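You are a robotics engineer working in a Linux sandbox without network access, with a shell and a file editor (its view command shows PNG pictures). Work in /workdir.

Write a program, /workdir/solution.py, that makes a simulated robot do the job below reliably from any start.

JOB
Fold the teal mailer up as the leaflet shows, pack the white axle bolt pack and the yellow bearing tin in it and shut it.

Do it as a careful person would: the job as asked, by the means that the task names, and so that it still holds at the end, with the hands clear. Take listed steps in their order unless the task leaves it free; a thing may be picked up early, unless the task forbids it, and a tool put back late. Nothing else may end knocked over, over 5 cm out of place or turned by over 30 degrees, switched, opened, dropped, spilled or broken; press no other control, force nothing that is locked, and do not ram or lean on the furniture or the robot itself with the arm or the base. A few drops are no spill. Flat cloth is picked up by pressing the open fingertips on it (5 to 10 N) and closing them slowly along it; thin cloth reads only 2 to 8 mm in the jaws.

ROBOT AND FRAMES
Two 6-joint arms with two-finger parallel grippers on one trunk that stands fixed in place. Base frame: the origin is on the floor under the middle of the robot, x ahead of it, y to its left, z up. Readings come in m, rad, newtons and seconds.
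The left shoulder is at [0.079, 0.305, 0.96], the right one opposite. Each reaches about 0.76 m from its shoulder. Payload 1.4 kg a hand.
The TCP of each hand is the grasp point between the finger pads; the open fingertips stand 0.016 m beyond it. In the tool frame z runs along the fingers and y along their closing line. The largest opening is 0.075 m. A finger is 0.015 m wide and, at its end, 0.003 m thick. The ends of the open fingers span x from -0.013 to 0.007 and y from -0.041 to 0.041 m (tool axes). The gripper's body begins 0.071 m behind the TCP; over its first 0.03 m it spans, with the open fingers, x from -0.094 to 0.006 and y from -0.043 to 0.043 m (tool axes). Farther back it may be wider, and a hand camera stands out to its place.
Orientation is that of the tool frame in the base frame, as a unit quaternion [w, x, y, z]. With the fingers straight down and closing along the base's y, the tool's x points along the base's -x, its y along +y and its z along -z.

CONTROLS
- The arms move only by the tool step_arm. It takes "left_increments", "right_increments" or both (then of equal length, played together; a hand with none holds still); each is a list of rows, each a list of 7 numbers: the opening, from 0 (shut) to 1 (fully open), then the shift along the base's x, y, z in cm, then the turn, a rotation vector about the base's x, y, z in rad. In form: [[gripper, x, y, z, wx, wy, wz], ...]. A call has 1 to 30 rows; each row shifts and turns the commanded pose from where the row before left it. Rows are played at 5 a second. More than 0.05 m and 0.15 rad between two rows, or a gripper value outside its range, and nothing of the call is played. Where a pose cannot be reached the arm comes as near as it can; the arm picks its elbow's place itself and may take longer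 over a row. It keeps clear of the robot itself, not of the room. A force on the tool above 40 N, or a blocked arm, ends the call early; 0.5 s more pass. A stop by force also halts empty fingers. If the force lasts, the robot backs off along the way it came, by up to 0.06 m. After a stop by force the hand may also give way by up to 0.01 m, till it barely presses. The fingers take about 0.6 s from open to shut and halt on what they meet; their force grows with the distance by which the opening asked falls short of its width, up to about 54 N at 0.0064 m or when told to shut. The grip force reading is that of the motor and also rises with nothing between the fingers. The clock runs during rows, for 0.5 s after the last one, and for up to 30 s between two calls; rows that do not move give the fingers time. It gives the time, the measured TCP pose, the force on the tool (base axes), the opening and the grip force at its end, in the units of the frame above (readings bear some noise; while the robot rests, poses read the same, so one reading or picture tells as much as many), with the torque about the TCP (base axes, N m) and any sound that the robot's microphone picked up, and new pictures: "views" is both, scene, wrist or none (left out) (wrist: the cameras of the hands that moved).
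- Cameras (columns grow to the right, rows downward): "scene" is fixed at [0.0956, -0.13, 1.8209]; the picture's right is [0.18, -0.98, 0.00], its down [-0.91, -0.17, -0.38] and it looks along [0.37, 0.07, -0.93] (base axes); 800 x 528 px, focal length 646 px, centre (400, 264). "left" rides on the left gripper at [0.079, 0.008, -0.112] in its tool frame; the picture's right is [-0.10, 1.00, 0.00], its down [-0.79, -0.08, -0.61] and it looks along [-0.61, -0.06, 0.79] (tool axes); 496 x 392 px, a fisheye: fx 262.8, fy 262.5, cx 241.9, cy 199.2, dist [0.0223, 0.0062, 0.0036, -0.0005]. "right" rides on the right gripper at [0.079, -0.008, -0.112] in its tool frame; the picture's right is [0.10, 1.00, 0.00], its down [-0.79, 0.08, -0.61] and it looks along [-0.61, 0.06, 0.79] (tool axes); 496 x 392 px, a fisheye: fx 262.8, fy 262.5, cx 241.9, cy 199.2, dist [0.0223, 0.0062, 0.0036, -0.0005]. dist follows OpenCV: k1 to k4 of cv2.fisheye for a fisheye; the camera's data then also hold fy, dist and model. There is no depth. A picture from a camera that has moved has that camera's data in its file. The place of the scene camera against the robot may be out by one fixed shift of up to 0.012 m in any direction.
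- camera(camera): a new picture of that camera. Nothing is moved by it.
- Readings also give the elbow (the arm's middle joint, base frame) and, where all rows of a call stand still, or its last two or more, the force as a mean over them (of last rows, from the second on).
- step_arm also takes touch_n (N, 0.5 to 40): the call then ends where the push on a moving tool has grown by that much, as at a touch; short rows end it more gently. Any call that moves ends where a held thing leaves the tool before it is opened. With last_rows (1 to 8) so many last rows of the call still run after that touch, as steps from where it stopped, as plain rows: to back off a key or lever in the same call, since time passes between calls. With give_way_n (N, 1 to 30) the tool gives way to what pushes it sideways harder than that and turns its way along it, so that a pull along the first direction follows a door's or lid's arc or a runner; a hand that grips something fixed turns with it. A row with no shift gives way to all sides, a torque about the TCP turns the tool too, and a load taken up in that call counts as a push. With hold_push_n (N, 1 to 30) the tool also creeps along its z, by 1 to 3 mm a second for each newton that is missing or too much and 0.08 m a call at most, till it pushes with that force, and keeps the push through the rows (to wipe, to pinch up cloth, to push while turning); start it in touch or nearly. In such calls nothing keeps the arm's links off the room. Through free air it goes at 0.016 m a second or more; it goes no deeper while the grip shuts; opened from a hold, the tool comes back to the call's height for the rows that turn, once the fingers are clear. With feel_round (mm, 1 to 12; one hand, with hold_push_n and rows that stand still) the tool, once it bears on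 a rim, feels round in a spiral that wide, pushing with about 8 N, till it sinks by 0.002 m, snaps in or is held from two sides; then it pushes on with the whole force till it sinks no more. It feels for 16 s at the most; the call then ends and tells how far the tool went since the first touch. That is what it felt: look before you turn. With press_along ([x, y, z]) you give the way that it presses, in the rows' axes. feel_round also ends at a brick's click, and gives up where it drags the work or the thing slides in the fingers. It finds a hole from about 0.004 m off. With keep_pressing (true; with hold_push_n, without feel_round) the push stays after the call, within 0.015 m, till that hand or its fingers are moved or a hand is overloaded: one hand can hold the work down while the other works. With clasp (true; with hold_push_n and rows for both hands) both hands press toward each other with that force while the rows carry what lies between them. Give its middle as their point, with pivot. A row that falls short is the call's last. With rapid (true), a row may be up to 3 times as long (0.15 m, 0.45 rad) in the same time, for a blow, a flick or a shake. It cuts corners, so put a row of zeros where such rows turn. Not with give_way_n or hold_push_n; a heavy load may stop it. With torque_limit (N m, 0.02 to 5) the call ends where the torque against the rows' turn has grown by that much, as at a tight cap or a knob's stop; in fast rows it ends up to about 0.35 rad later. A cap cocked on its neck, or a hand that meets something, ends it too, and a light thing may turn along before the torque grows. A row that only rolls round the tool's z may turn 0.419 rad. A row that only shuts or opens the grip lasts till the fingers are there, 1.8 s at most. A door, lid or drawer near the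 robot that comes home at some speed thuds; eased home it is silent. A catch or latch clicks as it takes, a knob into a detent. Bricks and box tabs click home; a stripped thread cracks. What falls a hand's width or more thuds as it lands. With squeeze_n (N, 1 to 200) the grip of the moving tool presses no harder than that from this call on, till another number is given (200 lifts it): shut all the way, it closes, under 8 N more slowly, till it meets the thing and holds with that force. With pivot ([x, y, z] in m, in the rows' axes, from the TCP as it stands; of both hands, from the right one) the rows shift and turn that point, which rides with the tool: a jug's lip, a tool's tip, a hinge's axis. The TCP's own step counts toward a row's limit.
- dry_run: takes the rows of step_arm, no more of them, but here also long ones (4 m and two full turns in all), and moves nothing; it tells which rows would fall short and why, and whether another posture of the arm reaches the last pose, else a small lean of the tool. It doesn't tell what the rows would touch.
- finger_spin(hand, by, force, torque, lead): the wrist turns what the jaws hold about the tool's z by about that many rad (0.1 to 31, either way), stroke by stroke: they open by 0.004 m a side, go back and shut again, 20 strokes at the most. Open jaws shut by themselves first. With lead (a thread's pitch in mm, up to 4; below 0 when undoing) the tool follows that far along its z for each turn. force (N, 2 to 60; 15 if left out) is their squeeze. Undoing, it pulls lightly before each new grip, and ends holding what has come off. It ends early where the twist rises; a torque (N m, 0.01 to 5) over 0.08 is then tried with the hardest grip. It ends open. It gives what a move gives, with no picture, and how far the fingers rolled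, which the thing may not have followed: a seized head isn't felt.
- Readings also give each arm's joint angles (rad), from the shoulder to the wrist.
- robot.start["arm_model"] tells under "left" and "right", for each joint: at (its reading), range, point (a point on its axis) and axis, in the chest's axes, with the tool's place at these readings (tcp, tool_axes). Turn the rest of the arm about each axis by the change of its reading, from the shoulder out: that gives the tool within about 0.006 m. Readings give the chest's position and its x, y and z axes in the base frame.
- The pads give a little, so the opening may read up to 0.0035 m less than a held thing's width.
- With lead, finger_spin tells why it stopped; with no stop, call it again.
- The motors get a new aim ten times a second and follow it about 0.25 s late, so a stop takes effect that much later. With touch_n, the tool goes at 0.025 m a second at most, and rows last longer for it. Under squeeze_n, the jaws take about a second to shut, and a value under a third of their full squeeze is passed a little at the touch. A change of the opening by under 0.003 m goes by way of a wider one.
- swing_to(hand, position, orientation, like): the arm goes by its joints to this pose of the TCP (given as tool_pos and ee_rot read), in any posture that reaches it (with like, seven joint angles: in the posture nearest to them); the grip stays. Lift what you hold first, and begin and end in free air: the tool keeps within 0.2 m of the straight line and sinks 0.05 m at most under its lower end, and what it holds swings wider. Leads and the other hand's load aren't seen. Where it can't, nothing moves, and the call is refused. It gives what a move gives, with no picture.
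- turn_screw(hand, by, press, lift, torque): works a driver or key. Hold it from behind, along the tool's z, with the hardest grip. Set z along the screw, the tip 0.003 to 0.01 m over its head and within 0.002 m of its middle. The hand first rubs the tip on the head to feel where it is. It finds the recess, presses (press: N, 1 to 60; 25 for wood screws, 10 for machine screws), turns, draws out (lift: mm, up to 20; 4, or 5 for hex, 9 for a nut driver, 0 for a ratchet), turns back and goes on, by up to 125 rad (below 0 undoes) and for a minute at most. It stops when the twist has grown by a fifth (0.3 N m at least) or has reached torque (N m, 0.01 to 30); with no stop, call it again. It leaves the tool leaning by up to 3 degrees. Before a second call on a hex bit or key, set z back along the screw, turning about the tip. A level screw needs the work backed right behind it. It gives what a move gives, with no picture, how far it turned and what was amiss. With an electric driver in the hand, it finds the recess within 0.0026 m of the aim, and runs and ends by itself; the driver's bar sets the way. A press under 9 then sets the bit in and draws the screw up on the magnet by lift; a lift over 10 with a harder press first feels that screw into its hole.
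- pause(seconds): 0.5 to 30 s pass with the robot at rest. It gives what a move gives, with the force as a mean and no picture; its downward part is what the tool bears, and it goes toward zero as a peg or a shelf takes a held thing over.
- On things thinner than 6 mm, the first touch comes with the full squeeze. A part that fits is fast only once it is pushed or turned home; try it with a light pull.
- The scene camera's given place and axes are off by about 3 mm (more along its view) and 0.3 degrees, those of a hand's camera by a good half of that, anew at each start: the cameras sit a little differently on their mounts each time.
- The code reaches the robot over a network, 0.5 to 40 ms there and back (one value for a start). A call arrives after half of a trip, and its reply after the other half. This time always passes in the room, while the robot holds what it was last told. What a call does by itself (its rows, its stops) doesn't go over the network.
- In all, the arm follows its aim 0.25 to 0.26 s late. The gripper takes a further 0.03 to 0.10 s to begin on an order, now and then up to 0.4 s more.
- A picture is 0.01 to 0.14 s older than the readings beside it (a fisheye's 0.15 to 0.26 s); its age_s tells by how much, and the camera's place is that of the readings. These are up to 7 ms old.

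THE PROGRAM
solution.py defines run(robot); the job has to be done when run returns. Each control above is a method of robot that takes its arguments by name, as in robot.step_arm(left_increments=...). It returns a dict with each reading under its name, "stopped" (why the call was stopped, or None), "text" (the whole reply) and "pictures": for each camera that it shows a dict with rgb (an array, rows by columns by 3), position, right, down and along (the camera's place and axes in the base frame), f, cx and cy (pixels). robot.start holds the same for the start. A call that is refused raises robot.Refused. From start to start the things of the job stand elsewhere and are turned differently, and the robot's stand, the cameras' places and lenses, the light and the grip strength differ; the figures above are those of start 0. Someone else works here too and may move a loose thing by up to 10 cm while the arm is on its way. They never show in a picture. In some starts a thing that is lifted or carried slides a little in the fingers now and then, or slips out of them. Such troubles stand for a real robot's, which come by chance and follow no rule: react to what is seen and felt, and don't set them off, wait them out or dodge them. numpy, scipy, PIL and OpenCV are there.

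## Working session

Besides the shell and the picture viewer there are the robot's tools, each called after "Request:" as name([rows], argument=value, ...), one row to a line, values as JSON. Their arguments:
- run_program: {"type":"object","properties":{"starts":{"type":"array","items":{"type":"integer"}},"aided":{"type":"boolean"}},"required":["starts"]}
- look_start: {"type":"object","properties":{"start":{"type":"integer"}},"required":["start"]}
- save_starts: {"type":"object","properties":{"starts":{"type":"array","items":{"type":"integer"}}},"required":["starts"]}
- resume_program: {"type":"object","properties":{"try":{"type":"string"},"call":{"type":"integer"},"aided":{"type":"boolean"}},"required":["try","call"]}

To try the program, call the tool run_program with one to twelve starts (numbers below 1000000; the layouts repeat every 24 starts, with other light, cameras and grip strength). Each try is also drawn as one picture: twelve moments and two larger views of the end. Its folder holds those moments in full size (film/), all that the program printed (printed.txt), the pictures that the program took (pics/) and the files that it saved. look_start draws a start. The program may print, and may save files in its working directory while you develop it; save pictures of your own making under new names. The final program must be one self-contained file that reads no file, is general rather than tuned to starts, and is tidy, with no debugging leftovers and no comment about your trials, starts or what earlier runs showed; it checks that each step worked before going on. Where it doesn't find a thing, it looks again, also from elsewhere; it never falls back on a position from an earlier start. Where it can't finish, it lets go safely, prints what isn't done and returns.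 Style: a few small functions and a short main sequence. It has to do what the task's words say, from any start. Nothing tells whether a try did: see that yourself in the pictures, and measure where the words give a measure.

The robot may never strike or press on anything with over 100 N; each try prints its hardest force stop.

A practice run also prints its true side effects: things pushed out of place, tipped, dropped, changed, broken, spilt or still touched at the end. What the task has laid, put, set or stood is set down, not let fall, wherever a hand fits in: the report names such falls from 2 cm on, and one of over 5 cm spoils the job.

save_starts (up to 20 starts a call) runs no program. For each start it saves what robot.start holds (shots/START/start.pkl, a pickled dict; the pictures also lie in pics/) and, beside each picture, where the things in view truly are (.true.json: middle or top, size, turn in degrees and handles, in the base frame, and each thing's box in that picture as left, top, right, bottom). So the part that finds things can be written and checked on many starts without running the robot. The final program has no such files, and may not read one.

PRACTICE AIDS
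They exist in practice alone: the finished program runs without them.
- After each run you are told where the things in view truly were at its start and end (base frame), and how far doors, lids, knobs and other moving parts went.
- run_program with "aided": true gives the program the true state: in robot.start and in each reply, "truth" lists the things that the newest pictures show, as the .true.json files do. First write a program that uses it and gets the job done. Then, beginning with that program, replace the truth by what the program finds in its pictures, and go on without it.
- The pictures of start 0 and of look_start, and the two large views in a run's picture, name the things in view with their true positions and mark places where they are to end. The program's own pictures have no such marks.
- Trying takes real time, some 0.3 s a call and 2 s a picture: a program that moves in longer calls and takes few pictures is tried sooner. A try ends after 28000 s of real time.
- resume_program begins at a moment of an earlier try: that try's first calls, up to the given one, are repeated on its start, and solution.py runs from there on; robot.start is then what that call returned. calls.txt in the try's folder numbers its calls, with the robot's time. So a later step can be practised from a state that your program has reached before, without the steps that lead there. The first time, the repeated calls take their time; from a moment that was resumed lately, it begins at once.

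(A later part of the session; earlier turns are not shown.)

```bash
cd /workdir && cat src/10_geometry.py src/20_arms.py src/40_cell.py src/50_touch.py
```

```text
import re
from typing import NamedTuple

import cv2
import numpy as np
from scipy.linalg import block_diag
from scipy.spatial import KDTree
from scipy.spatial.transform import Rotation

# Lengths are in mm and angles in degrees; only the Arms class speaks the robot's units.
# The box frame sits on the table under the middle of the mailer's floor:
# u runs to the right side wall, v to the lid, w up.
U, V, W = np.eye(3)
HANDS = ("left", "right")
SIDE = {"left": -1, "right": 1}
TABLE = 740.0
CARD = 3.0
JAW = 75.0
TIP = 16.0


# ---------------------------------------------------------------- geometry

def unit(v):
    v = np.asarray(v, float)
    return v / np.linalg.norm(v)


def sin(a):
    return np.sin(np.radians(a))


def cos(a):
    return np.cos(np.radians(a))


def wrap(a, period=360):
    return (a + period / 2) % period - period / 2


def pose(R=np.eye(3), p=(0, 0, 0)):
    T = np.eye(4)
    T[:3, :3], T[:3, 3] = R, p
    return T


def turn(axis, angle, about=(0, 0, 0)):
    """The rotation by angle round the line through about."""
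    x, y, z = unit(axis)
    K = np.array([[0, -z, y], [z, 0, -x], [-y, x, 0]])
    R = np.eye(3) + sin(angle) * K + (1 - cos(angle)) * K @ K
    return pose(R, about - R @ about)


def shift(*p):
    return pose(p=np.ravel(p))


def inverse(T):
    return pose(T[:3, :3].T, -T[:3, :3].T @ T[:3, 3])


def apply(T, points):
    return np.asarray(points, float) @ T[:3, :3].T + T[:3, 3]


def on_table(x, y, yaw):
    return shift(x, y, TABLE) @ turn(W, yaw)


def yaw_of(T):
    return np.degrees(np.arctan2(T[1, 0], T[0, 0]))


def rotvec(R):
    return Rotation.from_matrix(R[:3, :3]).as_rotvec()


def nudged(T, twist):
    """T shifted by twist[:3] and turned in place by the rotation vector twist[3:]."""
    return pose(Rotation.from_rotvec(twist[3:], degrees=True).as_matrix() @ T[:3, :3], T[:3, 3] + twist[:3])


def difference(A, B):
    """The twist that takes B to A."""
    return np.r_[A[:3, 3] - B[:3, 3], np.degrees(rotvec(A @ inverse(B)))]


# ---------------------------------------------------------------- the mailer

def mirrored(half):
    return half + [(-u, v) for u, v in half[::-1]]


def build_panels():
    """name: (parent, a point of the crease, the way outward, outline), all as the blank lies flat."""
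    panels = {
        "floor": (None, (0, 0), (0, 1), mirrored([(98, -61.5), (98, 61.5)])),
        "front": ("floor", (0, -61.5), (0, -1),
                  mirrored([(0.1, -110), (7.5, -113), (11, -120.5), (95, -120.5), (95, -61.5)])),
        "back": ("floor", (0, 61.5), (0, 1), mirrored([(95, 61.5), (95, 120.5)])),
        "lid": ("back", (0, 120.5), (0, 1), mirrored([(88.5, 120.5), (88.5, 240)])),
        "tuck": ("lid", (0, 240), (0, 1),
                 mirrored([(82.5, 240), (82.5, 273), (80, 282.5), (72.5, 290), (63, 292.5)])),
    }
    ear = [(95, 64.5), (152, 64.5), (152, 102), (129, 116), (95, 118.5)]
    wing = [(87, 122.5), (99, 127), (112, 138), (126, 154), (137.5, 175), (137.5, 217), (87, 234)]
    for side, s in SIDE.items():
        for name, parent, u0, outline in (
                ("front ear", "front", 95, [(u, -v) for u, v in ear]),
                ("back ear", "back", 95, ear),
                ("wing", "lid", 87, wing),
                ("outer", "floor", 98, [(98, -61.5), (157.3, -61.5), (157.3, 61.5), (98, 61.5)]),
                ("top", side + " outer", 157.3, [(157.3, -58.5), (164, -58.5), (164, 58.5), (157.3, 58.5)]),
                ("inner", side + " top", 164, [(164, -58), (221.5, -55), (221.5, 55), (164, 58)])):
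            panels[f"{side} {name}"] = (parent, (s * u0, 0), (s, 0), [(s * u, v) for u, v in outline])
    return panels


PANELS = build_panels()


def panel_poses(folds):
    """For each panel the map from the flat blank (w = 0 in the middle of the card) to the box frame."""
    poses = {"floor": shift(0, 0, CARD / 2)}
    for name, (parent, crease, out, _) in PANELS.items():
        if parent:
            poses[name] = poses[parent] @ turn((out[1], -out[0], 0), folds.get(name, 0), np.array([*crease, 0.]))
    return poses


# ---------------------------------------------------------------- the arms

JOINT_STIFFNESS = (80, 80, 70, 13, 12, 12)
LEAST_CHANGE = 3.1  # a smaller change of the opening would go by way of a wider one


def joints(hand, T):
    """The joint angles (rad) for a tool pose and the places of elbow and wrist, or None."""
    s, x, z = -SIDE[hand], T[:3, 0], T[:3, 2]
    upper, fore = 264.0, 252.2
    wrist, base = T[:3, 3] - 166 * z - 44.5 * x, np.array([60, 300 * s, 960.])
    swing = np.arctan2(wrist[1] - base[1], wrist[0] - base[0])
    out = np.array([np.cos(swing), np.sin(swing), 0])
    across = np.array([-out[1], out[0], 0])
    link = unit(z - across * (z @ across))
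    knuckle, shoulder = wrist - 74 * link, base + 20 * out
    reach, rise = (knuckle - shoulder) @ out, (knuckle - shoulder)[2]
    span = np.hypot(reach, rise)
    if span >= upper + fore:
        return None
    up = np.arctan2(rise, reach) + np.arccos(np.clip((upper ** 2 + span ** 2 - fore ** 2) / (2 * upper * span), -1, 1))
    elbow = shoulder + upper * (np.cos(up) * out + np.sin(up) * W)
    down = np.arctan2((knuckle - elbow)[2], (knuckle - elbow) @ out)
    x0 = np.cross(across, link)
    q = [-s * swing, np.pi / 2 - up, up - down + .2405,
         wrap(down - np.arctan2(link[2], link @ out), 2 * np.pi) - .2405,
         np.pi / 2 + s * np.arcsin(np.clip(z @ across, -1, 1)),
         -s * np.arctan2(x @ np.cross(z, x0), x @ x0)]
    return np.array(q), (elbow, knuckle, wrist)


def joint_axes(hand, T):
    """Each joint's axis as (direction, point), from the shoulder to the wrist."""
    found = joints(hand, T)
    if found is None:
        return [(W, T[:3, 3])] * 6
    elbow, knuckle, wrist = found[1]
    base = np.array([60, -300 * SIDE[hand], 960.])
    across = unit(np.cross(W, wrist - base))
    return [(W, base), (across, base), (across, elbow), (across, knuckle),
            (unit(np.cross(across, wrist - knuckle)), wrist), (T[:3, 2], wrist)]


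def straining(hand, T, force, point):
    """What to command so that the soft arm stands at T and exerts force (N) at point."""
    twist = np.zeros(6)
    for (axis, origin), stiffness in zip(joint_axes(hand, T), JOINT_STIFFNESS):
        angle = np.cross(point - origin, force) @ axis / 1000 / stiffness
        twist += angle * np.r_[np.cross(axis, T[:3, 3] - origin), np.degrees(axis)]
    return nudged(T, twist)


def attitude(toward, lean, camera):
    """Fingers down, the hand leaning by lean to the azimuth toward, its camera to the azimuth camera."""
    upright = pose(np.array([[cos(camera), sin(camera), 0], [sin(camera), -cos(camera), 0], [0, 0, -1]]))
    return turn((-sin(toward), cos(toward), 0), lean) @ upright


def tip_at(point, A, offset=0.0):
    """The tool pose with attitude A whose fingertip, offset along the closing line, is at point."""
    return shift(point) @ A @ shift(0, -offset, -TIP)


class Stop(NamedTuple):
    """A waypoint: the tool's pose, the opening, and the force (N) to exert at a point of the tool."""
    pose: np.ndarray
    opening: float = 0
    force: tuple = (0, 0, 0)
    point: tuple = (0, 0, TIP)

    @property
    def tip(self):
        return apply(self.pose, (0, 0, TIP))

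    def moved(self, T):
        return self._replace(pose=T @ self.pose, force=T[:3, :3] @ self.force)

    def plus(self, *force):
        return self._replace(force=np.add(self.force, force))

    def eased(self):
        return self._replace(force=(0, 0, 0))

    def raised(self, height):
        return self._replace(pose=shift(0, 0, height) @ self.pose, force=(0, 0, 0))

    def mirrored(self):
        flip_u, flip_y = np.diag([-1, 1, 1, 1]), np.diag([1, -1, 1, 1])
        return Stop(flip_u @ self.pose @ flip_y, self.opening, flip_u[:3, :3] @ self.force, flip_y[:3, :3] @ self.point)


def at(point, A, opening=0, finger=0, force=(0, 0, 0)):
    """The waypoint with a fingertip at point: finger is 1 or -1 along the closing line, or 0 for the middle."""
    offset = finger * opening / 2
    return Stop(tip_at(point, A, offset), opening, force, (0, offset, TIP))


def between(A, B, t):
    R = Rotation.from_rotvec(t * rotvec(B @ inverse(A))).as_matrix() @ A[:3, :3]
    return pose(R, A[:3, 3] + t * (B[:3, 3] - A[:3, 3]))


class Arms:
    """Moves the hands along lists of (pose, opening) and keeps track of what was commanded."""

    def __init__(self, robot):
        self.robot, self.reply, self.resting, self.clicks = robot, robot.start, True, 0
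        self.aim = {h: self.tool(h) for h in HANDS}
        self.opening = {h: min(JAW, self.width(h)) for h in HANDS}
        self.unsure = set()

    def tool(self, hand):
        w, x, y, z = self.reply[hand + "_ee_rot"]
        return pose(Rotation.from_quat([x, y, z, w]).as_matrix(), 1000 * np.array(self.reply[hand + "_tool_pos"]))

    def width(self, hand):
        return 1000 * self.reply[hand + "_width"]

    def rows(self, ways, step):
        """Cuts the ways into short steps; the hands pass their waypoints together."""
        rows = {h: [(self.aim[h], self.opening[h])] for h in ways}
        for i in range(max(map(len, ways.values()))):
            goals = {h: way[i] if i < len(way) else rows[h][-1] for h, way in ways.items()}
            legs = [difference(T, rows[h][-1][0]) for h, (T, _) in goals.items()]
            n = int((np.linalg.norm(np.reshape(legs, (-1, 2, 3)), axis=2) / (step, min(8, .38 * step))).max()) + 1
            for h, (T, opening) in goals.items():
                start, before = rows[h][-1]
                opening = before if abs(opening - before) < LEAST_CHANGE else opening
                rows[h] += [(between(start, T, (k + 1) / n), opening) for k in range(n)]
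        return {h: r[1:] for h, r in rows.items()}

    def increments(self, hand, rows):
        before = [self.aim[hand]] + [T for T, _ in rows]
        steps = [(difference(T, A), opening) for (T, opening), A in zip(rows, before)]
        return [[float(opening / JAW), *map(float, d[:3] / 10), *map(float, np.radians(d[3:]))] for d, opening in steps]

    def play(self, rows, **options):
        """Plays up to 30 of the rows, takes those that were played off the lists and gives the reply's text."""
        increments = {h + "_increments": self.increments(h, r[:30]) for h, r in rows.items()}
        self.reply, self.resting = self.robot.step_arm(**increments, **options), False
        text = self.reply["text"]
        self.clicks += text.count("click")
        cut = re.search(r"(?:stopped in|out of reach[^\n]*?) row (\d+)", text)
        played = int(cut.group(1)) if cut else 30
        for h, r in rows.items():
            before, last = ([self.aim[h]] + [T for T, _ in r[:played]])[-2:]
            if f"{h} hand out of reach" in text:
                last = between(before, last, .5)
                self.unsure.add(h)
            self.aim[h], self.opening[h] = last, r[:played][-1][1]
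            del r[:played]
        return text

    def move(self, ways, step=35, **options):
        """Plays the ways, step mm a row; tells whether they were played to the end."""
        rows, retries = self.rows(ways, step), 3
        while any(rows.values()):
            text = self.play(rows, **options)
            if self.reply["stopped"]:
                remaining = {h: rows.get(h) or [(self.aim[h], self.opening[h])] for h in HANDS}
                self.aim, retries = {h: self.tool(h) for h in HANDS}, retries - 1
                if retries < 0 or not re.search("left the tool|was blocked", text):
                    return False
                rows = self.rows(remaining, step)
            elif "out of reach" in text:
                return False
        return True

    def regain(self, hand):
        """For a hand in free air: tells whether its aim is off or in doubt, and then aims from where it is."""
        astray = hand in self.unsure or np.linalg.norm(difference(self.aim[hand], self.tool(hand))) > 16
        if astray:
            self.aim[hand] = self.tool(hand)
            self.unsure.discard(hand)
        return astray

    def wait(self, seconds):
        self.reply, self.resting = self.robot.pause(seconds=seconds), True

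    def settle(self):
        if not self.resting:
            self.wait(.6)


# ---------------------------------------------------------------- what is known of hands and mailer

# One Kalman filter holds each arm's errors (joint zeros, foot, camera seat),
# the scene camera's shift, and the mailer's x, y and yaw.
ARM_SPREAD = [.6, .6, .8, 4, 3, 4.5, 16, 16, 9, 2, 2, 2]
PART = {"left": slice(0, 12), "right": slice(12, 24), "scene": slice(24, 27), "mailer": slice(27, 30)}
PICTURE_NOISE = np.diag([1, 1, 1, .3, .3, .3]) ** 2
TOP = shift(0, 0, TABLE)


class Trouble(Exception):
    """A step has failed for good."""


class Cell:
    """The robot and the mailer: moves in true poses and learns from every picture."""

    def __init__(self, arms):
        self.arms, self.folds, self.edge, self.load = arms, {}, None, None
        self.state = np.zeros(30)
        self.spread = np.diag(np.array(2 * ARM_SPREAD + [8, 8, 8, 1, 1, 1], float) ** 2)
        for hand in HANDS:
            T = tip_at((400, -200 * SIDE[hand], 850), attitude(0, 0, 180))
            self.learn(self.effect(hand, T, T[:3, 3])[:3], np.zeros(3), np.eye(3) / 5 ** 2)

    @property
    def place(self):
        return self.state[PART["mailer"]]

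    @property
    def box(self):
        return on_table(*self.place)

    @property
    def bench(self):
        """The x at which the mailer is worked on."""
        return max(398, self.edge + 100)

    def effect(self, hand, T, about):
        """How the arm's errors shift and turn the hand's camera round a point."""
        H = np.zeros((6, len(self.state)))
        turns = [np.r_[np.radians(np.cross(axis, about - point)), axis] for axis, point in joint_axes(hand, T)]
        H[:, PART[hand]] = np.c_[np.transpose(turns), np.eye(6, 3), np.r_[T[:3, :3], np.zeros((3, 3))]]
        return H

    def learn(self, H, miss, known):
        gain = self.spread @ H.T @ np.linalg.solve(known @ H @ self.spread @ H.T + np.eye(len(H)), known)
        self.state = self.state + gain @ miss
        self.spread = self.spread - gain @ H @ self.spread

    def truly(self, hand, T):
        """Where the tool is when it reads T."""
        errors = self.state[PART[hand]]
        for (axis, point), angle in list(zip(joint_axes(hand, T), errors))[::-1]:
            T = turn(axis, angle, point) @ T
        return shift(errors[6:9]) @ T

    def reading_for(self, hand, wanted):
        T = wanted
        for _ in range(3):
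            T = nudged(T, difference(wanted, self.truly(hand, T)))
        return T

    def tool(self, hand):
        return self.truly(hand, self.arms.tool(hand))

    def here(self, hand, opening=0, frame=None):
        """The waypoint at which the hand stands, in the box frame unless another is named."""
        return Stop(inverse(self.box if frame is None else frame) @ self.tool(hand), opening)

    def command(self, hand, stop):
        T = self.reading_for(hand, stop.pose)
        return straining(hand, T, stop.force, apply(T, stop.point)), stop.opening

    def go(self, ways, step=35, frame=None, **options):
        """Moves the hands along lists of waypoints, which are given in the box frame unless another is named."""
        frame = self.box if frame is None else frame
        return self.arms.move({h: [self.command(h, stop.moved(frame)) for stop in way] for h, way in ways.items()},
                              step, **options)

    def fly(self, ways, frame=None):
        """Like go, for ways that end in free air; makes sure that the hands get there."""
        arrived = self.go(ways, frame=frame)
        self.arms.settle()
        if any([self.arms.regain(hand) for hand in ways]) or not arrived:
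            self.go({hand: way[-1:] for hand, way in ways.items()}, frame=frame)

    def insist(self, stops, axes, slack, frame=None):
        """Leads the hands on till their fingertips lag by less than slack along the axes; gives the leads."""
        leads = {hand: np.zeros(3) for hand in stops}
        for _ in range(3):
            lags = {hand: (stop.tip - self.here(hand, 0, frame).tip) * axes for hand, stop in stops.items()}
            if max(map(np.linalg.norm, lags.values())) < slack:
                break
            leads = {hand: leads[hand] + lags[hand].clip(-20, 20) for hand in stops}
            self.go({hand: [stop.moved(shift(leads[hand]))] * 2 for hand, stop in stops.items()}, 10, frame)
        return leads

    def grip(self, hand, opening, **options):
        self.arms.move({hand: [(self.arms.aim[hand], opening)]}, **options)

    def view(self, camera):
        self.arms.settle()
        view = View(self.arms.robot.camera(camera=camera)["pictures"][camera])
        seat = shift(self.state[PART[camera]][-3:])
        if camera in HANDS:
            seat = self.tool(camera) @ seat @ inverse(self.arms.tool(camera))
        view.camera = seat @ view.camera
        for hand in HANDS:
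            hide_hand(view, hand, self.tool(hand), self.arms.width(hand), hand == camera)
        return view

    def moved(self, distance, angle, place=None):
        """Notes that the mailer may have moved by about so much, from its last place or from the given one."""
        part = PART["mailer"]
        self.state[part] = self.place if place is None else place
        self.spread[part, part] += np.diag([distance, distance, angle]) ** 2

    def fit(self, camera, view, expected, loose, doubted):
        """The model drawn onto a view, as fit_mailer gives it, after a scan of each doubted crease."""
        seen, folds = self.box, dict(self.folds)
        loose = {**dict.fromkeys(self.folds, 1.5), **dict.fromkeys(doubted, 4), **loose}
        for sharp in (False, True)[:1 + bool(doubted)]:
            for name in doubted:
                folds[name] = scan_crease(view, seen, folds, name, self.folds.get(name, 0), sharp)
            reaches = REACHES[-4:] if sharp else REACHES[3 * (camera == "scene"):]
            seen, folds, share, known = fit_mailer(view, self.box, seen, folds, expected, loose, reaches)
        return seen, folds, share, known

    def look(self, camera, loose={}, doubted=()):
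        """Fits the mailer in a new picture, with these creases loose or in doubt; tells whether it fits."""
        view = self.view(camera)
        if camera in HANDS:
            H, noise = -self.effect(camera, self.arms.tool(camera), self.box[:3, 3]), PICTURE_NOISE
        else:
            H, noise = -np.eye(6, 3) @ np.eye(30)[PART["scene"]], 4 * PICTURE_NOISE
        H[:, PART["mailer"]] = np.eye(6)[:, (0, 1, 5)]
        expected = H @ self.spread @ H.T + 6 * PICTURE_NOISE
        seen, folds, share, known = self.fit(camera, view, expected, loose, doubted)
        if share < .7:
            wide = 16 * expected + H[:, PART["mailer"]] @ np.diag([20, 20, 6]) ** 2 @ H[:, PART["mailer"]].T
            again = self.fit(camera, view, wide, loose, doubted)
            if again[2] > max(.7, share + .1):
                (seen, folds, share, known), expected = again, wide
                self.moved(10, 3)
        self.note(camera, view, seen, folds, share)  # dev
        if share > .5:
            whole = difference(seen, self.box)
            miss = whole + np.linalg.solve(known + 1e-6 * np.eye(6), np.linalg.solve(expected, whole))
            self.learn(H, miss, np.linalg.solve(known @ noise + np.eye(6), known))
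            self.folds = folds
        return share > .5

    def track(self, camera, loose={}, doubted=()):
        """Like look, but searches for the mailer where it has gone from its place or changed its shape."""
        if self.look(camera, loose, doubted):
            return
        known = self.state, self.spread
        standing = [name for name in ("back", "lid", "front") if name in self.folds and name not in doubted]
        for other in ("scene", *HANDS):
            found = Map(self.view(other)).mailer(self.folds, self.place[:2], 150, self.place[2] + np.arange(-48, 49, 6))
            for place, doubts in ((found, doubted), (None, [*standing, *doubted])):
                self.state, self.spread = known[0].copy(), known[1].copy()
                self.moved(8, 3, place)
                if self.look(camera, loose, doubts) or other != camera and self.look(other, loose, doubts):
                    return
        raise Trouble("the mailer does not look as it should")

    def angle(self, camera, name, loose={}):
        """Measures a crease, whatever its angle may be."""
        self.track(camera, loose, [name])
        return self.folds[name]

    def note(self, *what):  # dev
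        pass  # dev


# ---------------------------------------------------------------- fingers on card

def finger_corners(opening, finger):
    """Points along the edges of one finger, or of both for finger 0, in the tool frame."""
    up = np.arange(0, 61, 2.)
    back, thick = (np.interp(up, (0, 10, 20, 40, 60), t) for t in ((-4, -13, -22, -38, -58), (3, 5, 7, 11, 17)))
    sides = [s * (opening / 2 + thick) for s in (-1, 1)] if finger == 0 else \
        [finger * (opening / 2 + t) for t in (0 * thick, thick)]
    return np.vstack([np.c_[x, y, TIP - up] for x in (back, 0 * up + 6) for y in sides])


def pushing(panel, folds, place, A, opening=0, finger=0, newtons=0, gap=0):
    """The waypoint at which a finger rests against a panel's outer face, its tip at that place of the blank."""
    T, tip = panel_poses(folds)[panel], np.array([0, finger * opening / 2, TIP])
    corners = finger_corners(opening, finger)
    local = apply(A, corners - tip) @ T[:3, :3] + (*place, 0)
    height = np.where(panel_at(local) >= 0, local[:, 2], -99)
    point = apply(T, (*place, -CARD / 2 - gap - height.max()))
    return Stop(shift(point - apply(A, tip)) @ A, opening, newtons * T[:3, 2], corners[height.argmax()])


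def scooping(panel, folds, place, A, opening, finger, depth, newtons):
    """The waypoint at which a panel's edge lies on the pad, depth from the fingertip."""
    T = panel_poses(folds)[panel]
    contact, normal = np.array([0, finger * opening / 2, TIP - depth]), -finger * A[:3, 1]
    force = normal * newtons / max(normal @ T[:3, 2], .6)
    return Stop(shift(apply(T, (*place, -CARD / 2)) - apply(A, contact)) @ A, opening, force, contact)


def holding(place, A, opening=0, newtons=20):
    """The waypoint at which the fingertips press the card onto the table."""
    lowest = apply(A, finger_corners(opening, 0) - (0, 0, TIP))[:, 2].min()
    return at((*place, CARD - lowest), A, opening, 0, (0, 0, -newtons))


def press_down(cell, hand, hold):
    cell.go({hand: [hold.raised(10)]})
    cell.go({hand: [hold.raised(-2), hold]}, step=8)


def lift_off(cell, hand, hold, height=90):
    cell.go({hand: [hold.raised(-2), hold.raised(height)]}, step=20)


def sided(hand, *stops):
    """Waypoints laid out for the right hand on the right side, for this hand on its own side."""
    return [stop if hand == "right" else stop.mirrored() for stop in stops]


def other(hand):
    return HANDS[hand == "left"]


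BESIDE = at((170, -40, 120), attitude(-10, 25, -45), 36)


def stand_by(cell, hands=HANDS):
    cell.fly({hand: sided(hand, BESIDE) for hand in hands})


def until(done, action, what, tries=3):
    """Repeats an action till its result is there."""
    for _ in range(tries):
        action()
        if done():
            return
    raise Trouble(what)
```

```bash
cd /workdir && cat src/30_vision.py src/35_plan.py src/55_arrange.py
```

```text
# ---------------------------------------------------------------- pictures

class View:
    """One picture with its camera."""

    def __init__(self, picture):
        self.camera = pose(np.c_[picture["right"], picture["down"], picture["along"]],
                           1000 * np.array(picture["position"]))
        self.focal = np.array([picture["f"], picture.get("fy", picture["f"])])
        self.centre = np.array([picture["cx"], picture["cy"]]) - .5
        self.lens = picture.get("dist")
        self.rgb = cv2.GaussianBlur(picture["rgb"].astype(np.float32), (0, 0), .7)
        r, g, b = np.moveaxis(self.rgb, 2, 0)
        self.teal = (g - r) / (g + r + 12)
        self.light = np.log(g + b + 12)
        self.hidden = np.zeros(g.shape, np.uint8)

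    def bend(self, angle):
        k, t = self.lens, angle ** 2
        return angle * (1 + t * (k[0] + t * (k[1] + t * (k[2] + t * k[3]))))

    def pixels(self, points):
        q = apply(inverse(self.camera), points)
        if self.lens is None:
            return self.centre + self.focal * q[..., :2] / np.maximum(q[..., 2:], 1)
        radius = np.linalg.norm(q[..., :2], axis=-1, keepdims=True) + 1e-9
        return self.centre + self.focal * q[..., :2] / radius * self.bend(np.arctan2(radius, q[..., 2:]))

    def rays(self, pixels):
        q = (np.asarray(pixels, float) - self.centre) / self.focal
        ahead = np.ones_like(q[..., :1])
        if self.lens is not None:
            angle = radius = np.linalg.norm(q, axis=-1, keepdims=True) + 1e-9
            for _ in range(5):
                angle = angle * radius / self.bend(angle)
            q, ahead = q / radius * np.sin(angle), np.cos(angle)
        return np.concatenate([q, ahead], -1) @ self.camera[:3, :3].T

    def sample(self, image, pixels, outside=0):
        at = np.asarray(pixels, np.float32).reshape(len(pixels), -1, 2)
        how = cv2.INTER_NEAREST if image.dtype == np.uint8 else cv2.INTER_LINEAR
        found = cv2.remap(image, at, None, how, borderMode=cv2.BORDER_CONSTANT, borderValue=outside)
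        return found.reshape(np.shape(pixels)[:-1] + image.shape[2:])

    def hide(self, points):
        """Marks what lies behind the convex hull of the points as unknown."""
        points = points[apply(inverse(self.camera), points)[:, 2] > 5]
        if len(points) > 2:
            cv2.fillConvexPoly(self.hidden, cv2.convexHull(np.int32(self.pixels(points).clip(-3000, 3000))), 1)


def block(x, y, z):
    return np.array([(a, b, c) for a in np.linspace(*x, 3) for b in np.linspace(*y, 3) for c in np.linspace(*z, 3)])


def hide_hand(view, hand, T, width, own):
    """Hides the hand and its arm in the view; own tells that the camera rides on this hand."""
    m = 1.5 if own else 8
    for s in (-1, 1):
        levels = [block((back - m, 6 + m), (s * (width / 2 - m), s * (width / 2 + thick + m)), (z + m, z + m))
                  for z, back, thick in ((16, -3, 1), (9, -11, 4), (-24, -38, 14), (-66, -97, 27))]
        for lower, upper in zip(levels, levels[1:]):
            view.hide(apply(T, np.vstack([lower, upper])))
    for y in range(-45, 45, 15):
        view.hide(apply(T, block((-100 - m, 6 + m), (y - m, y + 15 + m), (-100, -66 + m))))
    found = None if own else joints(hand, T)
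    if found:
        elbow, knuckle, wrist = found[1]
        ball = block((-38, 38), (-38, 38), (-38, 38))
        view.hide(apply(T, block((-20, 105), (-25, 25), (-140, -95))))
        chain = [np.array([80, -300 * SIDE[hand], 960]), elbow, knuckle, wrist, apply(T, [-44, 0, -100])]
        for a, b in zip(chain, chain[1:]):
            view.hide(np.vstack([a + ball, (a + b) / 2 + ball, b + ball]))


# ---------------------------------------------------------------- the mailer in pictures

NAMES = list(PANELS)
REACHES = (40, 30, 20, 14, 9, 6, 4, 3, 3)


def build_outline(spacing=4.0):
    """Points along all panel borders: place, way along, way out, panel; and a map of the flat blank."""
    place, along, out, owner = [], [], [], []
    flat = np.full((1000, 1000), -1, np.int8)
    for k, (_, _, _, outline) in enumerate(PANELS.values()):
        corners = np.array(outline, float)
        cv2.fillPoly(flat, [np.int32(8 * (2 * corners + (500, 300)))], k, shift=3)
        hand = np.sign(cv2.contourArea(np.float32(corners), True))
        for a, b in zip(corners, np.roll(corners, -1, 0)):
            n = int(np.linalg.norm(b - a) / spacing)
            for t in (np.arange(n) + .5) / max(n, 1):
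                d = unit(b - a)
                place.append([*(a + t * (b - a)), 0])
                along.append([*d, 0])
                out.append([hand * d[1], -hand * d[0], 0])
                owner.append(k)
    return np.array(place), np.array(along), np.array(out), np.array(owner), flat


EDGE_PLACE, EDGE_ALONG, EDGE_OUT, EDGE_OWNER, FLAT = build_outline()
CARRIES = np.eye(len(NAMES), dtype=bool)
for child, name in enumerate(NAMES[1:], 1):
    CARRIES[:, child] |= CARRIES[:, NAMES.index(PANELS[name][0])]


def panel_at(places):
    """The panel at each place of the flat blank, or -1."""
    cell = np.rint((2 * places[:, :2] + (500, 300)).clip(0, 999)).astype(int)
    return FLAT[cell[:, 1], cell[:, 0]]


def placed_panels(view, box, folds):
    """The pose of each panel's face that is turned to the camera, and which face it is (1: inner)."""
    poses = [box @ T for T in panel_poses(folds).values()]
    faces = np.array([np.sign((view.camera[:3, 3] - T[:3, 3]) @ T[:3, 2]) for T in poses])
    return np.array([T @ shift(0, 0, f * CARD / 2) for T, f in zip(poses, faces)]), faces


def cast(view, poses, pixels):
    """The panel that each pixel shows, or -1."""
    rays = view.rays(pixels)
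    seen, depth = np.full(len(rays), -1), np.full(len(rays), np.inf)
    for k, T in enumerate(poses):
        eye, way = apply(inverse(T), view.camera[:3, 3]), rays @ T[:3, :3]
        t = -eye[2] / np.where(way[:, 2] == 0, 1e-9, way[:, 2])
        hit = (t > 0) & (t < depth) & (panel_at(eye + t[:, None] * way) == k)
        seen[hit], depth[hit] = k, t[hit]
    return seen


def visible_edges(view, box, folds):
    """The border points in sight: place, pixel, pixel normal, panel, and the panel beyond (-1: none)."""
    poses, faces = placed_panels(view, box, folds)
    R = poses[EDGE_OWNER, :3, :3]
    place = np.einsum("nij,nj->ni", R, EDGE_PLACE) + poses[EDGE_OWNER, :3, 3]
    pixel = view.pixels(place)
    along, out = (view.pixels(place + np.einsum("nij,nj->ni", R, way)) - pixel for way in (EDGE_ALONG, EDGE_OUT))
    normal = along[:, ::-1] * (1, -1) / (np.linalg.norm(along, axis=1, keepdims=True) + 1e-9)
    normal *= np.sign((normal * out).sum(1, keepdims=True))
    keep = view.sample(view.hidden, pixel, 1) == 0
    place, pixel, normal, owner = place[keep], pixel[keep], normal[keep], EDGE_OWNER[keep]
    if not keep.any():
        return place, pixel, normal, owner, owner
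    inner, beyond, farther = cast(view, poses, np.vstack([pixel + d * normal for d in (-1.5, 2, 6)])).reshape(3, -1)
    beyond = np.where(beyond < 0, farther, beyond)
    facing = poses[:, :3, 2] * faces[:, None]
    alike = (beyond >= 0) & (faces[owner] == faces[beyond]) & ((facing[owner] * facing[beyond]).sum(1) > cos(25))
    keep = (inner == owner) & ~alike
    return place[keep], pixel[keep], normal[keep], owner[keep], beyond[keep]


def edge_strengths(view, pixel, normal, beyond, reach):
    """How much each step along the normals, up to reach pixels, looks like the border: 0 to 1."""
    line = pixel[:, None] + np.arange(-reach - 3, reach + 4)[:, None] * normal[:, None]
    teal, light = view.sample(view.teal, line), view.sample(view.light, line)
    covered = view.sample(view.hidden, line, 1) > 0
    inside, outside = teal[:, :-6], teal[:, 6:]
    rim = (teal[:, 2:-4] - teal[:, 4:-2]) / .12 * (outside < .09)
    step = abs(light[:, 2:-4] - light[:, 4:-2] + light[:, 1:-5] - light[:, 5:-1]) / .4 * (outside > .09)
    strength = np.where(beyond[:, None] < 0, rim, step) * (inside > .12) * ~(covered[:, :-6] | covered[:, 6:])
    return strength.clip(0, None)


def find_edges(view, pixel, normal, beyond, reach):
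    """How far along its normal each border point truly lies, and the trust in it."""
    strength = edge_strengths(view, pixel, normal, beyond, reach)
    steps = np.arange(-reach, reach + 1)
    peak = (strength >= np.roll(strength, 1, 1)) & (strength >= np.roll(strength, -1, 1))
    best = (np.minimum(strength, 1) * peak * (1 - .5 * abs(steps) / reach) + .01 * strength).argmax(1)
    a, b, c = (strength[np.arange(len(best)), (best + d).clip(0, 2 * reach)] for d in (-1, 0, 1))
    offset = steps[best] + ((c - a) / (2 * np.maximum(2 * b - a - c, 1e-6))).clip(-.5, .5)
    return offset, np.where(b > .25, np.minimum(b, 1), 0) * np.where(beyond < 0, 1, .5)


def blurred(view, box, folds, pixel):
    """Which pixels lie by a panel that is seen edge-on, so that its cut edge hides the outline."""
    poses = placed_panels(view, box, folds)[0][EDGE_OWNER]
    place = np.einsum("nij,nj->ni", poses[:, :3, :3], EDGE_PLACE) + poses[:, :3, 3]
    sight = place - view.camera[:3, 3]
    edge_on = abs((sight * poses[:, :3, 2]).sum(1)) < sin(12) * np.linalg.norm(sight, axis=1)
    return KDTree(view.pixels(place[edge_on])).query(pixel)[0] < 5 if edge_on.any() else np.zeros(len(pixel), bool)


def fit_mailer(view, believed, box, folds, spread, loose, reaches):
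    """Draws the model, from the pose box, onto the picture's edges.

    spread is the covariance of its shift and turn from the believed pose, loose tells how far each crease may be off.
    Gives the box, the folds, the share of outline points that fit, and what the picture tells of the box.
    """
    folds, creases = dict(folds), [NAMES.index(n) for n in loose]
    prior = block_diag(np.linalg.inv(spread), *[d ** -2. for d in loose.values()])
    moved = np.r_[difference(box, believed), np.zeros(len(loose))]
    for reach in reaches:
        place, pixel, normal, owner, beyond = visible_edges(view, box, folds)
        if len(place) < 12:
            return box, folds, 0.0, np.zeros((6, 6))
        offset, trust = find_edges(view, pixel, normal, beyond, reach)
        trust = trust * np.where(beyond < 0, 1, min(1, (6 / reach) ** 2))
        pull = np.stack([((view.pixels(place + e) - pixel) * normal).sum(1) for e in np.eye(3)], 1)
        columns = [pull, np.radians(np.cross(place - box[:3, 3], pull))]
        poses = panel_poses(folds)
        for k in creases:
            _, crease, out, _ = PANELS[NAMES[k]]
            T = box @ poses[NAMES[k]]
            swing = np.cross(T[:3, :3] @ (out[1], -out[0], 0), place - apply(T, [*crease, 0]))
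            columns.append(np.radians((swing * pull).sum(1) * CARRIES[k, owner])[:, None])
        J, change = np.hstack(columns), np.zeros(len(prior))
        for scale in np.geomspace(reach, max(reach / 5, .8), 6):
            weight = trust / (1 + ((offset - J @ change) / scale) ** 2) ** 2 / (3 * scale) ** 2
            known = (J.T * weight) @ J + prior
            change = np.linalg.solve(known, (J.T * weight) @ offset - prior @ moved)
        moved += change
        box = nudged(box, change[:6])
        for k, d in zip(creases, change[6:]):
            folds[NAMES[k]] = folds.get(NAMES[k], 0) + d
    fits = (trust > 0) & (abs(offset - J @ change) < np.maximum(1.6, 1.5 * np.linalg.norm(pull, axis=1)))
    telling = (beyond < 0) & (fits | ~blurred(view, box, folds, pixel))
    share = fits[telling].sum() / (telling.sum() + 10)
    return box, folds, share, np.linalg.inv(np.linalg.inv(known)[:6, :6]) - prior[:6, :6]


def cover(view, box, folds):
    """By how many the teal pixels under the model outnumber the others."""
    shape = np.zeros_like(view.hidden)
    for k, T in enumerate(panel_poses(folds).values()):
        cv2.fillPoly(shape, [np.int32(view.pixels(apply(box @ T, EDGE_PLACE[EDGE_OWNER == k])).round())], 1)
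    under = (shape > 0) & (view.hidden == 0)
    return 2 * np.count_nonzero(view.teal[under] > .09) - np.count_nonzero(under)


def support(view, box, folds, name):
    """How well the picture shows the borders of a panel and of those that it carries."""
    _, pixel, normal, owner, beyond = visible_edges(view, box, folds)
    own = CARRIES[NAMES.index(name), owner]
    if not own.any():
        return 0
    return (edge_strengths(view, pixel[own], normal[own], beyond[own], 3).max(1).clip(0, 1) - .45).sum()


def scan_crease(view, box, folds, name, expected, sharp):
    """The crease's angle that explains the picture best; the expected one where it shows no difference."""
    def score(angle):
        trial = {**folds, name: angle}
        return cover(view, box, trial) / 30 + (sharp and support(view, box, trial, name)) - abs(angle - expected) / 30

    angles = expected + np.arange(-120, 121, 3 if sharp else 6)
    return max(angles[(angles > -25) & (angles < (93 if name in ("front", "back") else 120))], key=score)


# ---------------------------------------------------------------- maps of the table

class Item(NamedTuple):
    name: str
    hand: str
    colour: str
    outline: list
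    height: float

    @property
    def solid(self):
        return np.array([(x, y, z) for x, y in self.outline for z in (0, self.height)])


PACK = Item("white axle bolt pack", "right", "red", mirrored([(45, -22), (45, 22)]), 22)
TIN = Item("yellow bearing tin", "left", "yellow", [(27.5 * cos(a), 27.5 * sin(a)) for a in range(0, 360, 20)], 21)
GRID = 2.0
MAP_X, MAP_Y = np.arange(100, 900, GRID), np.arange(-760, 640, GRID)


def panel_solids(folds):
    return [apply(T, [(u, v, 0) for u, v in PANELS[name][3]]) for name, T in panel_poses(folds).items()]


class Map:
    """A picture redrawn onto the table top, with its colours told apart from that of the wood."""

    def __init__(self, view):
        self.eye = view.camera[:3, 3]
        x, y = np.meshgrid(MAP_X, MAP_Y, indexing="ij")
        pixels = view.pixels(np.dstack([x, y, 0 * x + TABLE]))
        self.seen = view.sample(view.hidden, pixels, 1) == 0
        r, g, b = np.moveaxis(np.log(view.sample(view.rgb, pixels) + 6), 2, 0)
        warm = self.seen & (r > g) & (g > b + .18)
        red, yellow = (c - np.median(c[warm] if warm.any() else c) for c in (r - g, g - b))
        self.teal = view.sample(view.teal, pixels) > .08
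        self.wood = (red < .2) & (yellow > -.13) & (yellow < .25) & ~self.teal
        self.marks = {"red": red > .33, "yellow": (yellow > .35) & (red < .25)}

    def front_edge(self):
        """The x at which the table top begins."""
        bare = (self.seen & ~self.teal)[:, abs(MAP_Y) < 420]
        share = (self.wood[:, abs(MAP_Y) < 420] & bare).sum(1) / (bare.sum(1) + 1)
        return MAP_X[np.cumsum((share - .5) * bare.any(1))[MAP_X < 450].argmin()]

    def silhouette(self, solids, place, half):
        shape = np.zeros((2 * half + 1, 2 * half + 1), np.uint8)
        for solid in solids:
            rays = apply(on_table(*place), solid) - self.eye
            shadow = self.eye[:2] + rays[:, :2] * (TABLE - self.eye[2]) / np.minimum(rays[:, 2:], -1)
            corners = ((shadow - place[:2])[:, ::-1] / GRID + half).clip(-999, 999)
            cv2.fillConvexPoly(shape, cv2.convexHull(np.int32(8 * corners)), 1, shift=3)
        return shape

    def match(self, mask, solids, around, radius, yaws):
        """How well (up to 1) and at which x, y and yaw the solids' silhouette covers the mask best."""
        score = np.float32(np.where(mask, 1, -1) * self.seen)
        near = np.hypot(MAP_X[:, None] - around[0], MAP_Y - around[1]) < radius
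        half = int(max(np.linalg.norm(solid, axis=1).max() for solid in solids) / GRID) + 20
        best = (-1, np.array([*around, 0]))
        for yaw in yaws:
            shape = self.silhouette(solids, np.array([*around, yaw]), half)
            template = 2 * np.float32(shape) - cv2.dilate(shape, np.ones((9, 9)))
            fit = near * cv2.filter2D(score, -1, template, borderType=cv2.BORDER_CONSTANT) / abs(template).sum()
            i, j = np.unravel_index(fit.argmax(), fit.shape)
            if fit[i, j] > best[0]:
                best = (fit[i, j], np.array([MAP_X[i], MAP_Y[j], yaw]))
        return best

    def mailer(self, folds, around, radius, yaws):
        solids = panel_solids(folds)
        _, place = self.match(self.teal, solids, around, radius, yaws)
        quality, place = self.match(self.teal, solids, place[:2], 40, place[2] + np.arange(-4, 5))
        return place if quality > .4 else None

    def item(self, item):
        """The item's x, y and yaw, or None."""
        marks = cv2.morphologyEx(np.uint8(self.marks[item.colour] & self.seen), cv2.MORPH_CLOSE, np.ones((9, 9)))
        _, _, stats, centres = cv2.connectedComponentsWithStats(marks)
        seeds = [(MAP_X[int(i)], MAP_Y[int(j)]) for (j, i), area in zip(centres[1:], stats[1:, 4])
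                 if area * GRID ** 2 > (150 if item is PACK else 1200) and 230 < MAP_X[int(i)] < 780]
        mask, yaws = ~self.wood & ~self.teal, np.arange(0, 180, 6) if item is PACK else [0]
        fits = [self.match(mask, [item.solid], seed, 45, yaws) for seed in seeds]
        fits = [self.match(mask, [item.solid], p[:2], 12, p[2] + np.arange(-4, 5, 2)) for _, p in fits]
        quality, place = max(fits, key=lambda fit: fit[0], default=(0, None))
        self.quality = quality  # dev
        return place if quality > .6 else None


# ---------------------------------------------------------------- finding and carrying

ASIDE = {"left": 370, "right": -540}


def rest(cell, places=ASIDE, x=250):
    """Takes the hands, open and fingers down, high above the table's front edge at these y."""
    cell.fly({hand: [at((x, y, 215), attitude(0, 0, 180), JAW)] for hand, y in places.items()}, TOP)


def search(cell, hands):
    """Maps of the table from one viewpoint after another."""
    yield Map(cell.view("scene"))
    for share, x in ((1, 250), (.4, 270), (.75, 330)):
        rest(cell, {hand: share * ASIDE[hand] for hand in hands}, x)
        for camera in ("scene", *hands):
            yield Map(cell.view(camera))


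def survey(cell):
    """Finds the table's edge and the blank, and has both hands learn their errors by looking at it."""
    rest(cell)
    for table in search(cell, HANDS):
        cell.edge = cell.edge or table.front_edge()
        place = table.mailer({}, (450, -50), 330, np.arange(0, 360, 6))
        if place is not None:
            cell.moved(20, 3, place)
            return calibrate(cell, 150)
    raise Trouble("the teal mailer was not found")


def calibrate(cell, height):
    for toward, lean, camera in ((-30, 5, -50), (0, 25, -80), (-70, 20, -10)):
        x, y = np.clip(cell.place[:2], (390, -70), (460, 70))
        stop = at((140, -20, height), attitude(toward, lean, camera), JAW)
        cell.go({hand: sided(hand, stop) for hand in HANDS}, frame=on_table(x, y, -90))
        for hand in HANDS:
            cell.track(hand)
    cell.look("scene")


def find(cell, item):
    for table in search(cell, [item.hand]):
        place = table.item(item)
        if place is not None:
            return place
    raise Trouble(f"the {item.name} was not found")


def grasping(x, y, camera, floor=0):
    """The waypoint at which the fingers are round an item, leaning to the camera's side to clear the open lid."""
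    return at((x - 3 * cos(camera), y - 3 * sin(camera), floor + 8), attitude(camera, 28, camera), JAW)


def homeward(hand, point):
    """The azimuth and the distance from a point to the foot of the hand's arm."""
    x, y = np.array([60, -300 * SIDE[hand]]) - point[:2]
    return np.degrees(np.arctan2(y, x)), np.hypot(x, y)


def grasp_of(item, place):
    home, _ = homeward(item.hand, place)
    return grasping(*place[:2], home + (wrap(place[2] - home, 180) if item is PACK else 0))


def holds(cell, hand):
    return cell.arms.width(hand) > 15


def pick(cell, item):
    """Goes over the item, looks at it from there and grips it; gives the grasp."""
    hand, place = item.hand, find(cell, item)
    for _ in range(6):
        grasp = grasp_of(item, place)
        cell.go({hand: [grasp.raised(130), grasp.raised(80)]}, frame=TOP)
        seen = Map(cell.view(hand)).item(item)
        if seen is not None and np.linalg.norm(seen[:2] - place[:2]) < 25:
            grasp = grasp_of(item, seen)
            cell.go({hand: [grasp.raised(40), grasp]}, step=20, frame=TOP)
            cell.say(f"at {item.name[0]} {seen}", [hand])  # dev
            cell.grip(hand, 0, squeeze_n=200)
            grasp = grasp._replace(opening=0)
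            cell.go({hand: [grasp.raised(14)]}, step=10, frame=TOP)
            if holds(cell, hand):
                cell.load = hand, grasp
                return grasp
            cell.go({hand: [grasp._replace(opening=JAW).raised(h) for h in (14, 14, 130)]}, frame=TOP)
            seen = None
        place = find(cell, item) if seen is None else seen
    raise Trouble(f"the {item.name} could not be gripped")


def set_down(cell, hand, grasp, frame):
    """Lowers what the hand holds till it stands, lets go and rises."""
    cell.go({hand: [grasp._replace(opening=0).raised(h) for h in (8, -2, -2)]}, step=8, frame=frame)
    cell.say("down", [hand])  # dev
    free = grasp._replace(opening=min(JAW, cell.arms.width(hand) + 16))
    cell.go({hand: [free.raised(h) for h in (0, 0, 0, 0, 25, 50, 115)]}, frame=frame)
    cell.load = None


def parking(cell, item):
    """Where an item is out of the way of the blank and of the arms while they fold it."""
    return np.array((cell.bench, -505) if item is PACK else (cell.bench + 180, 390))


def park(cell, item):
    hand, spot = item.hand, parking(cell, item)
    for _ in range(4):
        if np.linalg.norm(find(cell, item)[:2] - spot) < 30:
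            return
        grasp = pick(cell, item)
        x, y, _ = grasp.tip
        way = [grasping(spot[0], y, 180) if item is PACK else grasping(x, spot[1], 180), grasping(*spot, 180)]
        cell.go({hand: [stop._replace(opening=0).raised(14) for stop in way]}, step=25, frame=TOP)
        set_down(cell, hand, way[-1], TOP)
        rest(cell, {hand: ASIDE[hand] * .6})
    raise Trouble(f"the {item.name} could not be set aside")


def bring_in(cell, item, inside):
    """Carries the item, close above the table, to the mailer's side, then over the wall onto its floor."""
    hand = item.hand
    inside = cell.spoil(item, inside)  # dev
    beside = inside.moved(shift(SIDE[hand] * 160, -10, -CARD))
    pick(cell, item)
    cell.track("scene")
    cell.go({hand: [beside.raised(14)]}, step=25)
    cell.load = hand, beside.moved(inverse(TOP) @ cell.box)
    cell.track("scene")
    if holds(cell, hand):
        cell.go({hand: [beside.raised(82), inside.raised(79), inside.raised(8)]}, step=25)
        set_down(cell, hand, inside, cell.box)
    else:
        cell.load = None
        cell.go({hand: [beside._replace(opening=JAW).raised(h) for h in (14, 14, 130)]})


def shift_inside(cell, item, place, inside):
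    """Grips the item where it lies in the mailer and sets it down at its proper spot."""
    grasp = grasping(*place[:2], -90 + (wrap(place[2] + 90, 180) if item is PACK else 0), CARD)
    around = grasp._replace(opening=2 * item.solid[:, 1].max() + 19)
    cell.go({item.hand: [around.raised(115), around.raised(40), around]}, step=20)
    cell.grip(item.hand, 0)
    set_down(cell, item.hand, inside, cell.box)


def place_in_box(cell, item):
    """The item's u, v and yaw."""
    view = cell.view(item.hand)
    view.hide(apply(cell.box, block((-98, 98), (-66, -58), (0, 62))))
    place = Map(view).item(item)
    x, y, yaw = find(cell, item) if place is None else place
    return np.array([*apply(inverse(cell.box), (x, y, TABLE))[:2], yaw - cell.place[2]])


def stow(cell, item):
    """Sets the item on the mailer's floor, on its hand's side, clear of where the wings and the tuck flap will go."""
    inside = grasping(36 * SIDE[item.hand], 5, -90, CARD)._replace(opening=0)
    place = None
    for _ in range(5):
        if place is None or (abs(place[:2]) > (98, 61.5)).any():
            bring_in(cell, item, inside)
        else:
            shift_inside(cell, item, place, inside)
        place = place_in_box(cell, item)
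        cell.say(f"packed {place.round()} {cell.truth(item)}", [item.hand])  # dev
        outline = apply(on_table(*place), item.solid)
        if abs(outline[:, 0]).max() < 84 and outline[:, 1].min() > -43 and place[1] < 50:
            return cell.go({item.hand: [inside.moved(shift(SIDE[item.hand] * 160, -10, 127))._replace(opening=JAW)]})
    raise Trouble(f"the {item.name} does not lie right in the mailer")


# ---------------------------------------------------------------- laying the blank straight

MIDDLE = np.array([0, 86, 0])
PADS = [(u, v, CARD) for u, v in [(0, 264)] + mirrored([(193, 0), (123, -86), (123, 86), (108, 192), (55, -90)])]


def stroke(cell, goal, angle):
    """The blank's poses while it turns by up to angle toward the goal, and the best two places to press it at."""
    left = wrap(goal[2] - cell.place[2])
    start = apply(cell.box, MIDDLE)
    end = apply(on_table(*goal), MIDDLE) if abs(left) < angle else np.array([max(408, cell.edge + 145), 0, TABLE])
    swing = np.clip(left, -angle, angle)
    poses = [shift(start + t * (end - start)) @ turn(W, cell.place[2] + t * swing) @ shift(-MIDDLE)
             for t in np.linspace(0, 1, 5)]
    x, y = np.moveaxis([apply(T, PADS)[:, :2] for T in poses], 2, 0)
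    room = np.minimum(x - max(cell.edge + 20, 260), 660 - x).min(0)
    apart = (y[:, :, None] - y[:, None]).min(0) - 170
    margin = np.minimum(np.minimum(room[:, None], room), apart / 2) + apart / 20
    pair = np.unravel_index(margin.argmax(), margin.shape)
    return margin.max(), poses, dict(zip(HANDS, pair))


def reaching(hand, point):
    """Fingers down, the hand leaning toward its arm's foot the more the farther the point is."""
    home, distance = homeward(hand, point)
    return attitude(home, np.interp(distance, (330, 640), (0, 36)), 180)


def drag(cell, poses, pads):
    """Presses a fingertip of each hand on the blank and slides it through the poses."""
    ways, world = {}, np.eye(4)
    for hand, pad in pads.items():
        path = np.array([apply(T, PADS[pad]) for T in poses])
        pull = 4.5 * (path[-1] - path[0]) / max(np.linalg.norm(path[-1] - path[0]), 6)
        ways[hand] = [at(p, reaching(hand, p), force=pull * (i > 0) + (0, 0, -10)) for i, p in enumerate(path)]
    cell.go({hand: [way[0].raised(90), way[0].raised(12)] for hand, way in ways.items()}, frame=world)
    cell.go({hand: [way[0].raised(0), way[0]] for hand, way in ways.items()}, step=8, frame=world)
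    cell.say("pressed")  # dev
    cell.go({hand: way[1:] + way[-1:] for hand, way in ways.items()}, step=14, frame=world)
    cell.insist({hand: way[-1] for hand, way in ways.items()}, (1, 1, 0), 5, world)
    cell.say("dragged")  # dev
    cell.fly({hand: [way[-1]._replace(force=(0, 0, -4)), way[-1].raised(10), way[-1].raised(90)]
              for hand, way in ways.items()}, world)
    cell.moved(10, 4, (*poses[-1][:2, 3], yaw_of(poses[-1])))


def start_place(cell):
    """Where the hands can get at the blank's front wall."""
    return np.array([max(426, cell.edge + 108), -15, -92])


def misplacement(cell):
    """How far the blank is from there, as a share of what is allowed."""
    return max(abs(wrap(cell.place - start_place(cell), np.array([9999, 9999, 360]))) / (18, 32, 7))


def lay_straight(cell):
    """Slides and turns the blank until its front wall faces the robot."""
    for attempt in range(10):
        cell.track("scene")
        if misplacement(cell) < (.7 if attempt < 6 else 1):
            return calibrate(cell, 90)
        plans = [stroke(cell, start_place(cell), angle) for angle in (62, 45, 30)]
        drag(cell, *next((plan for plan in plans if plan[0] > 10), plans[-1])[1:])
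    raise Trouble("the blank could not be laid straight")
```

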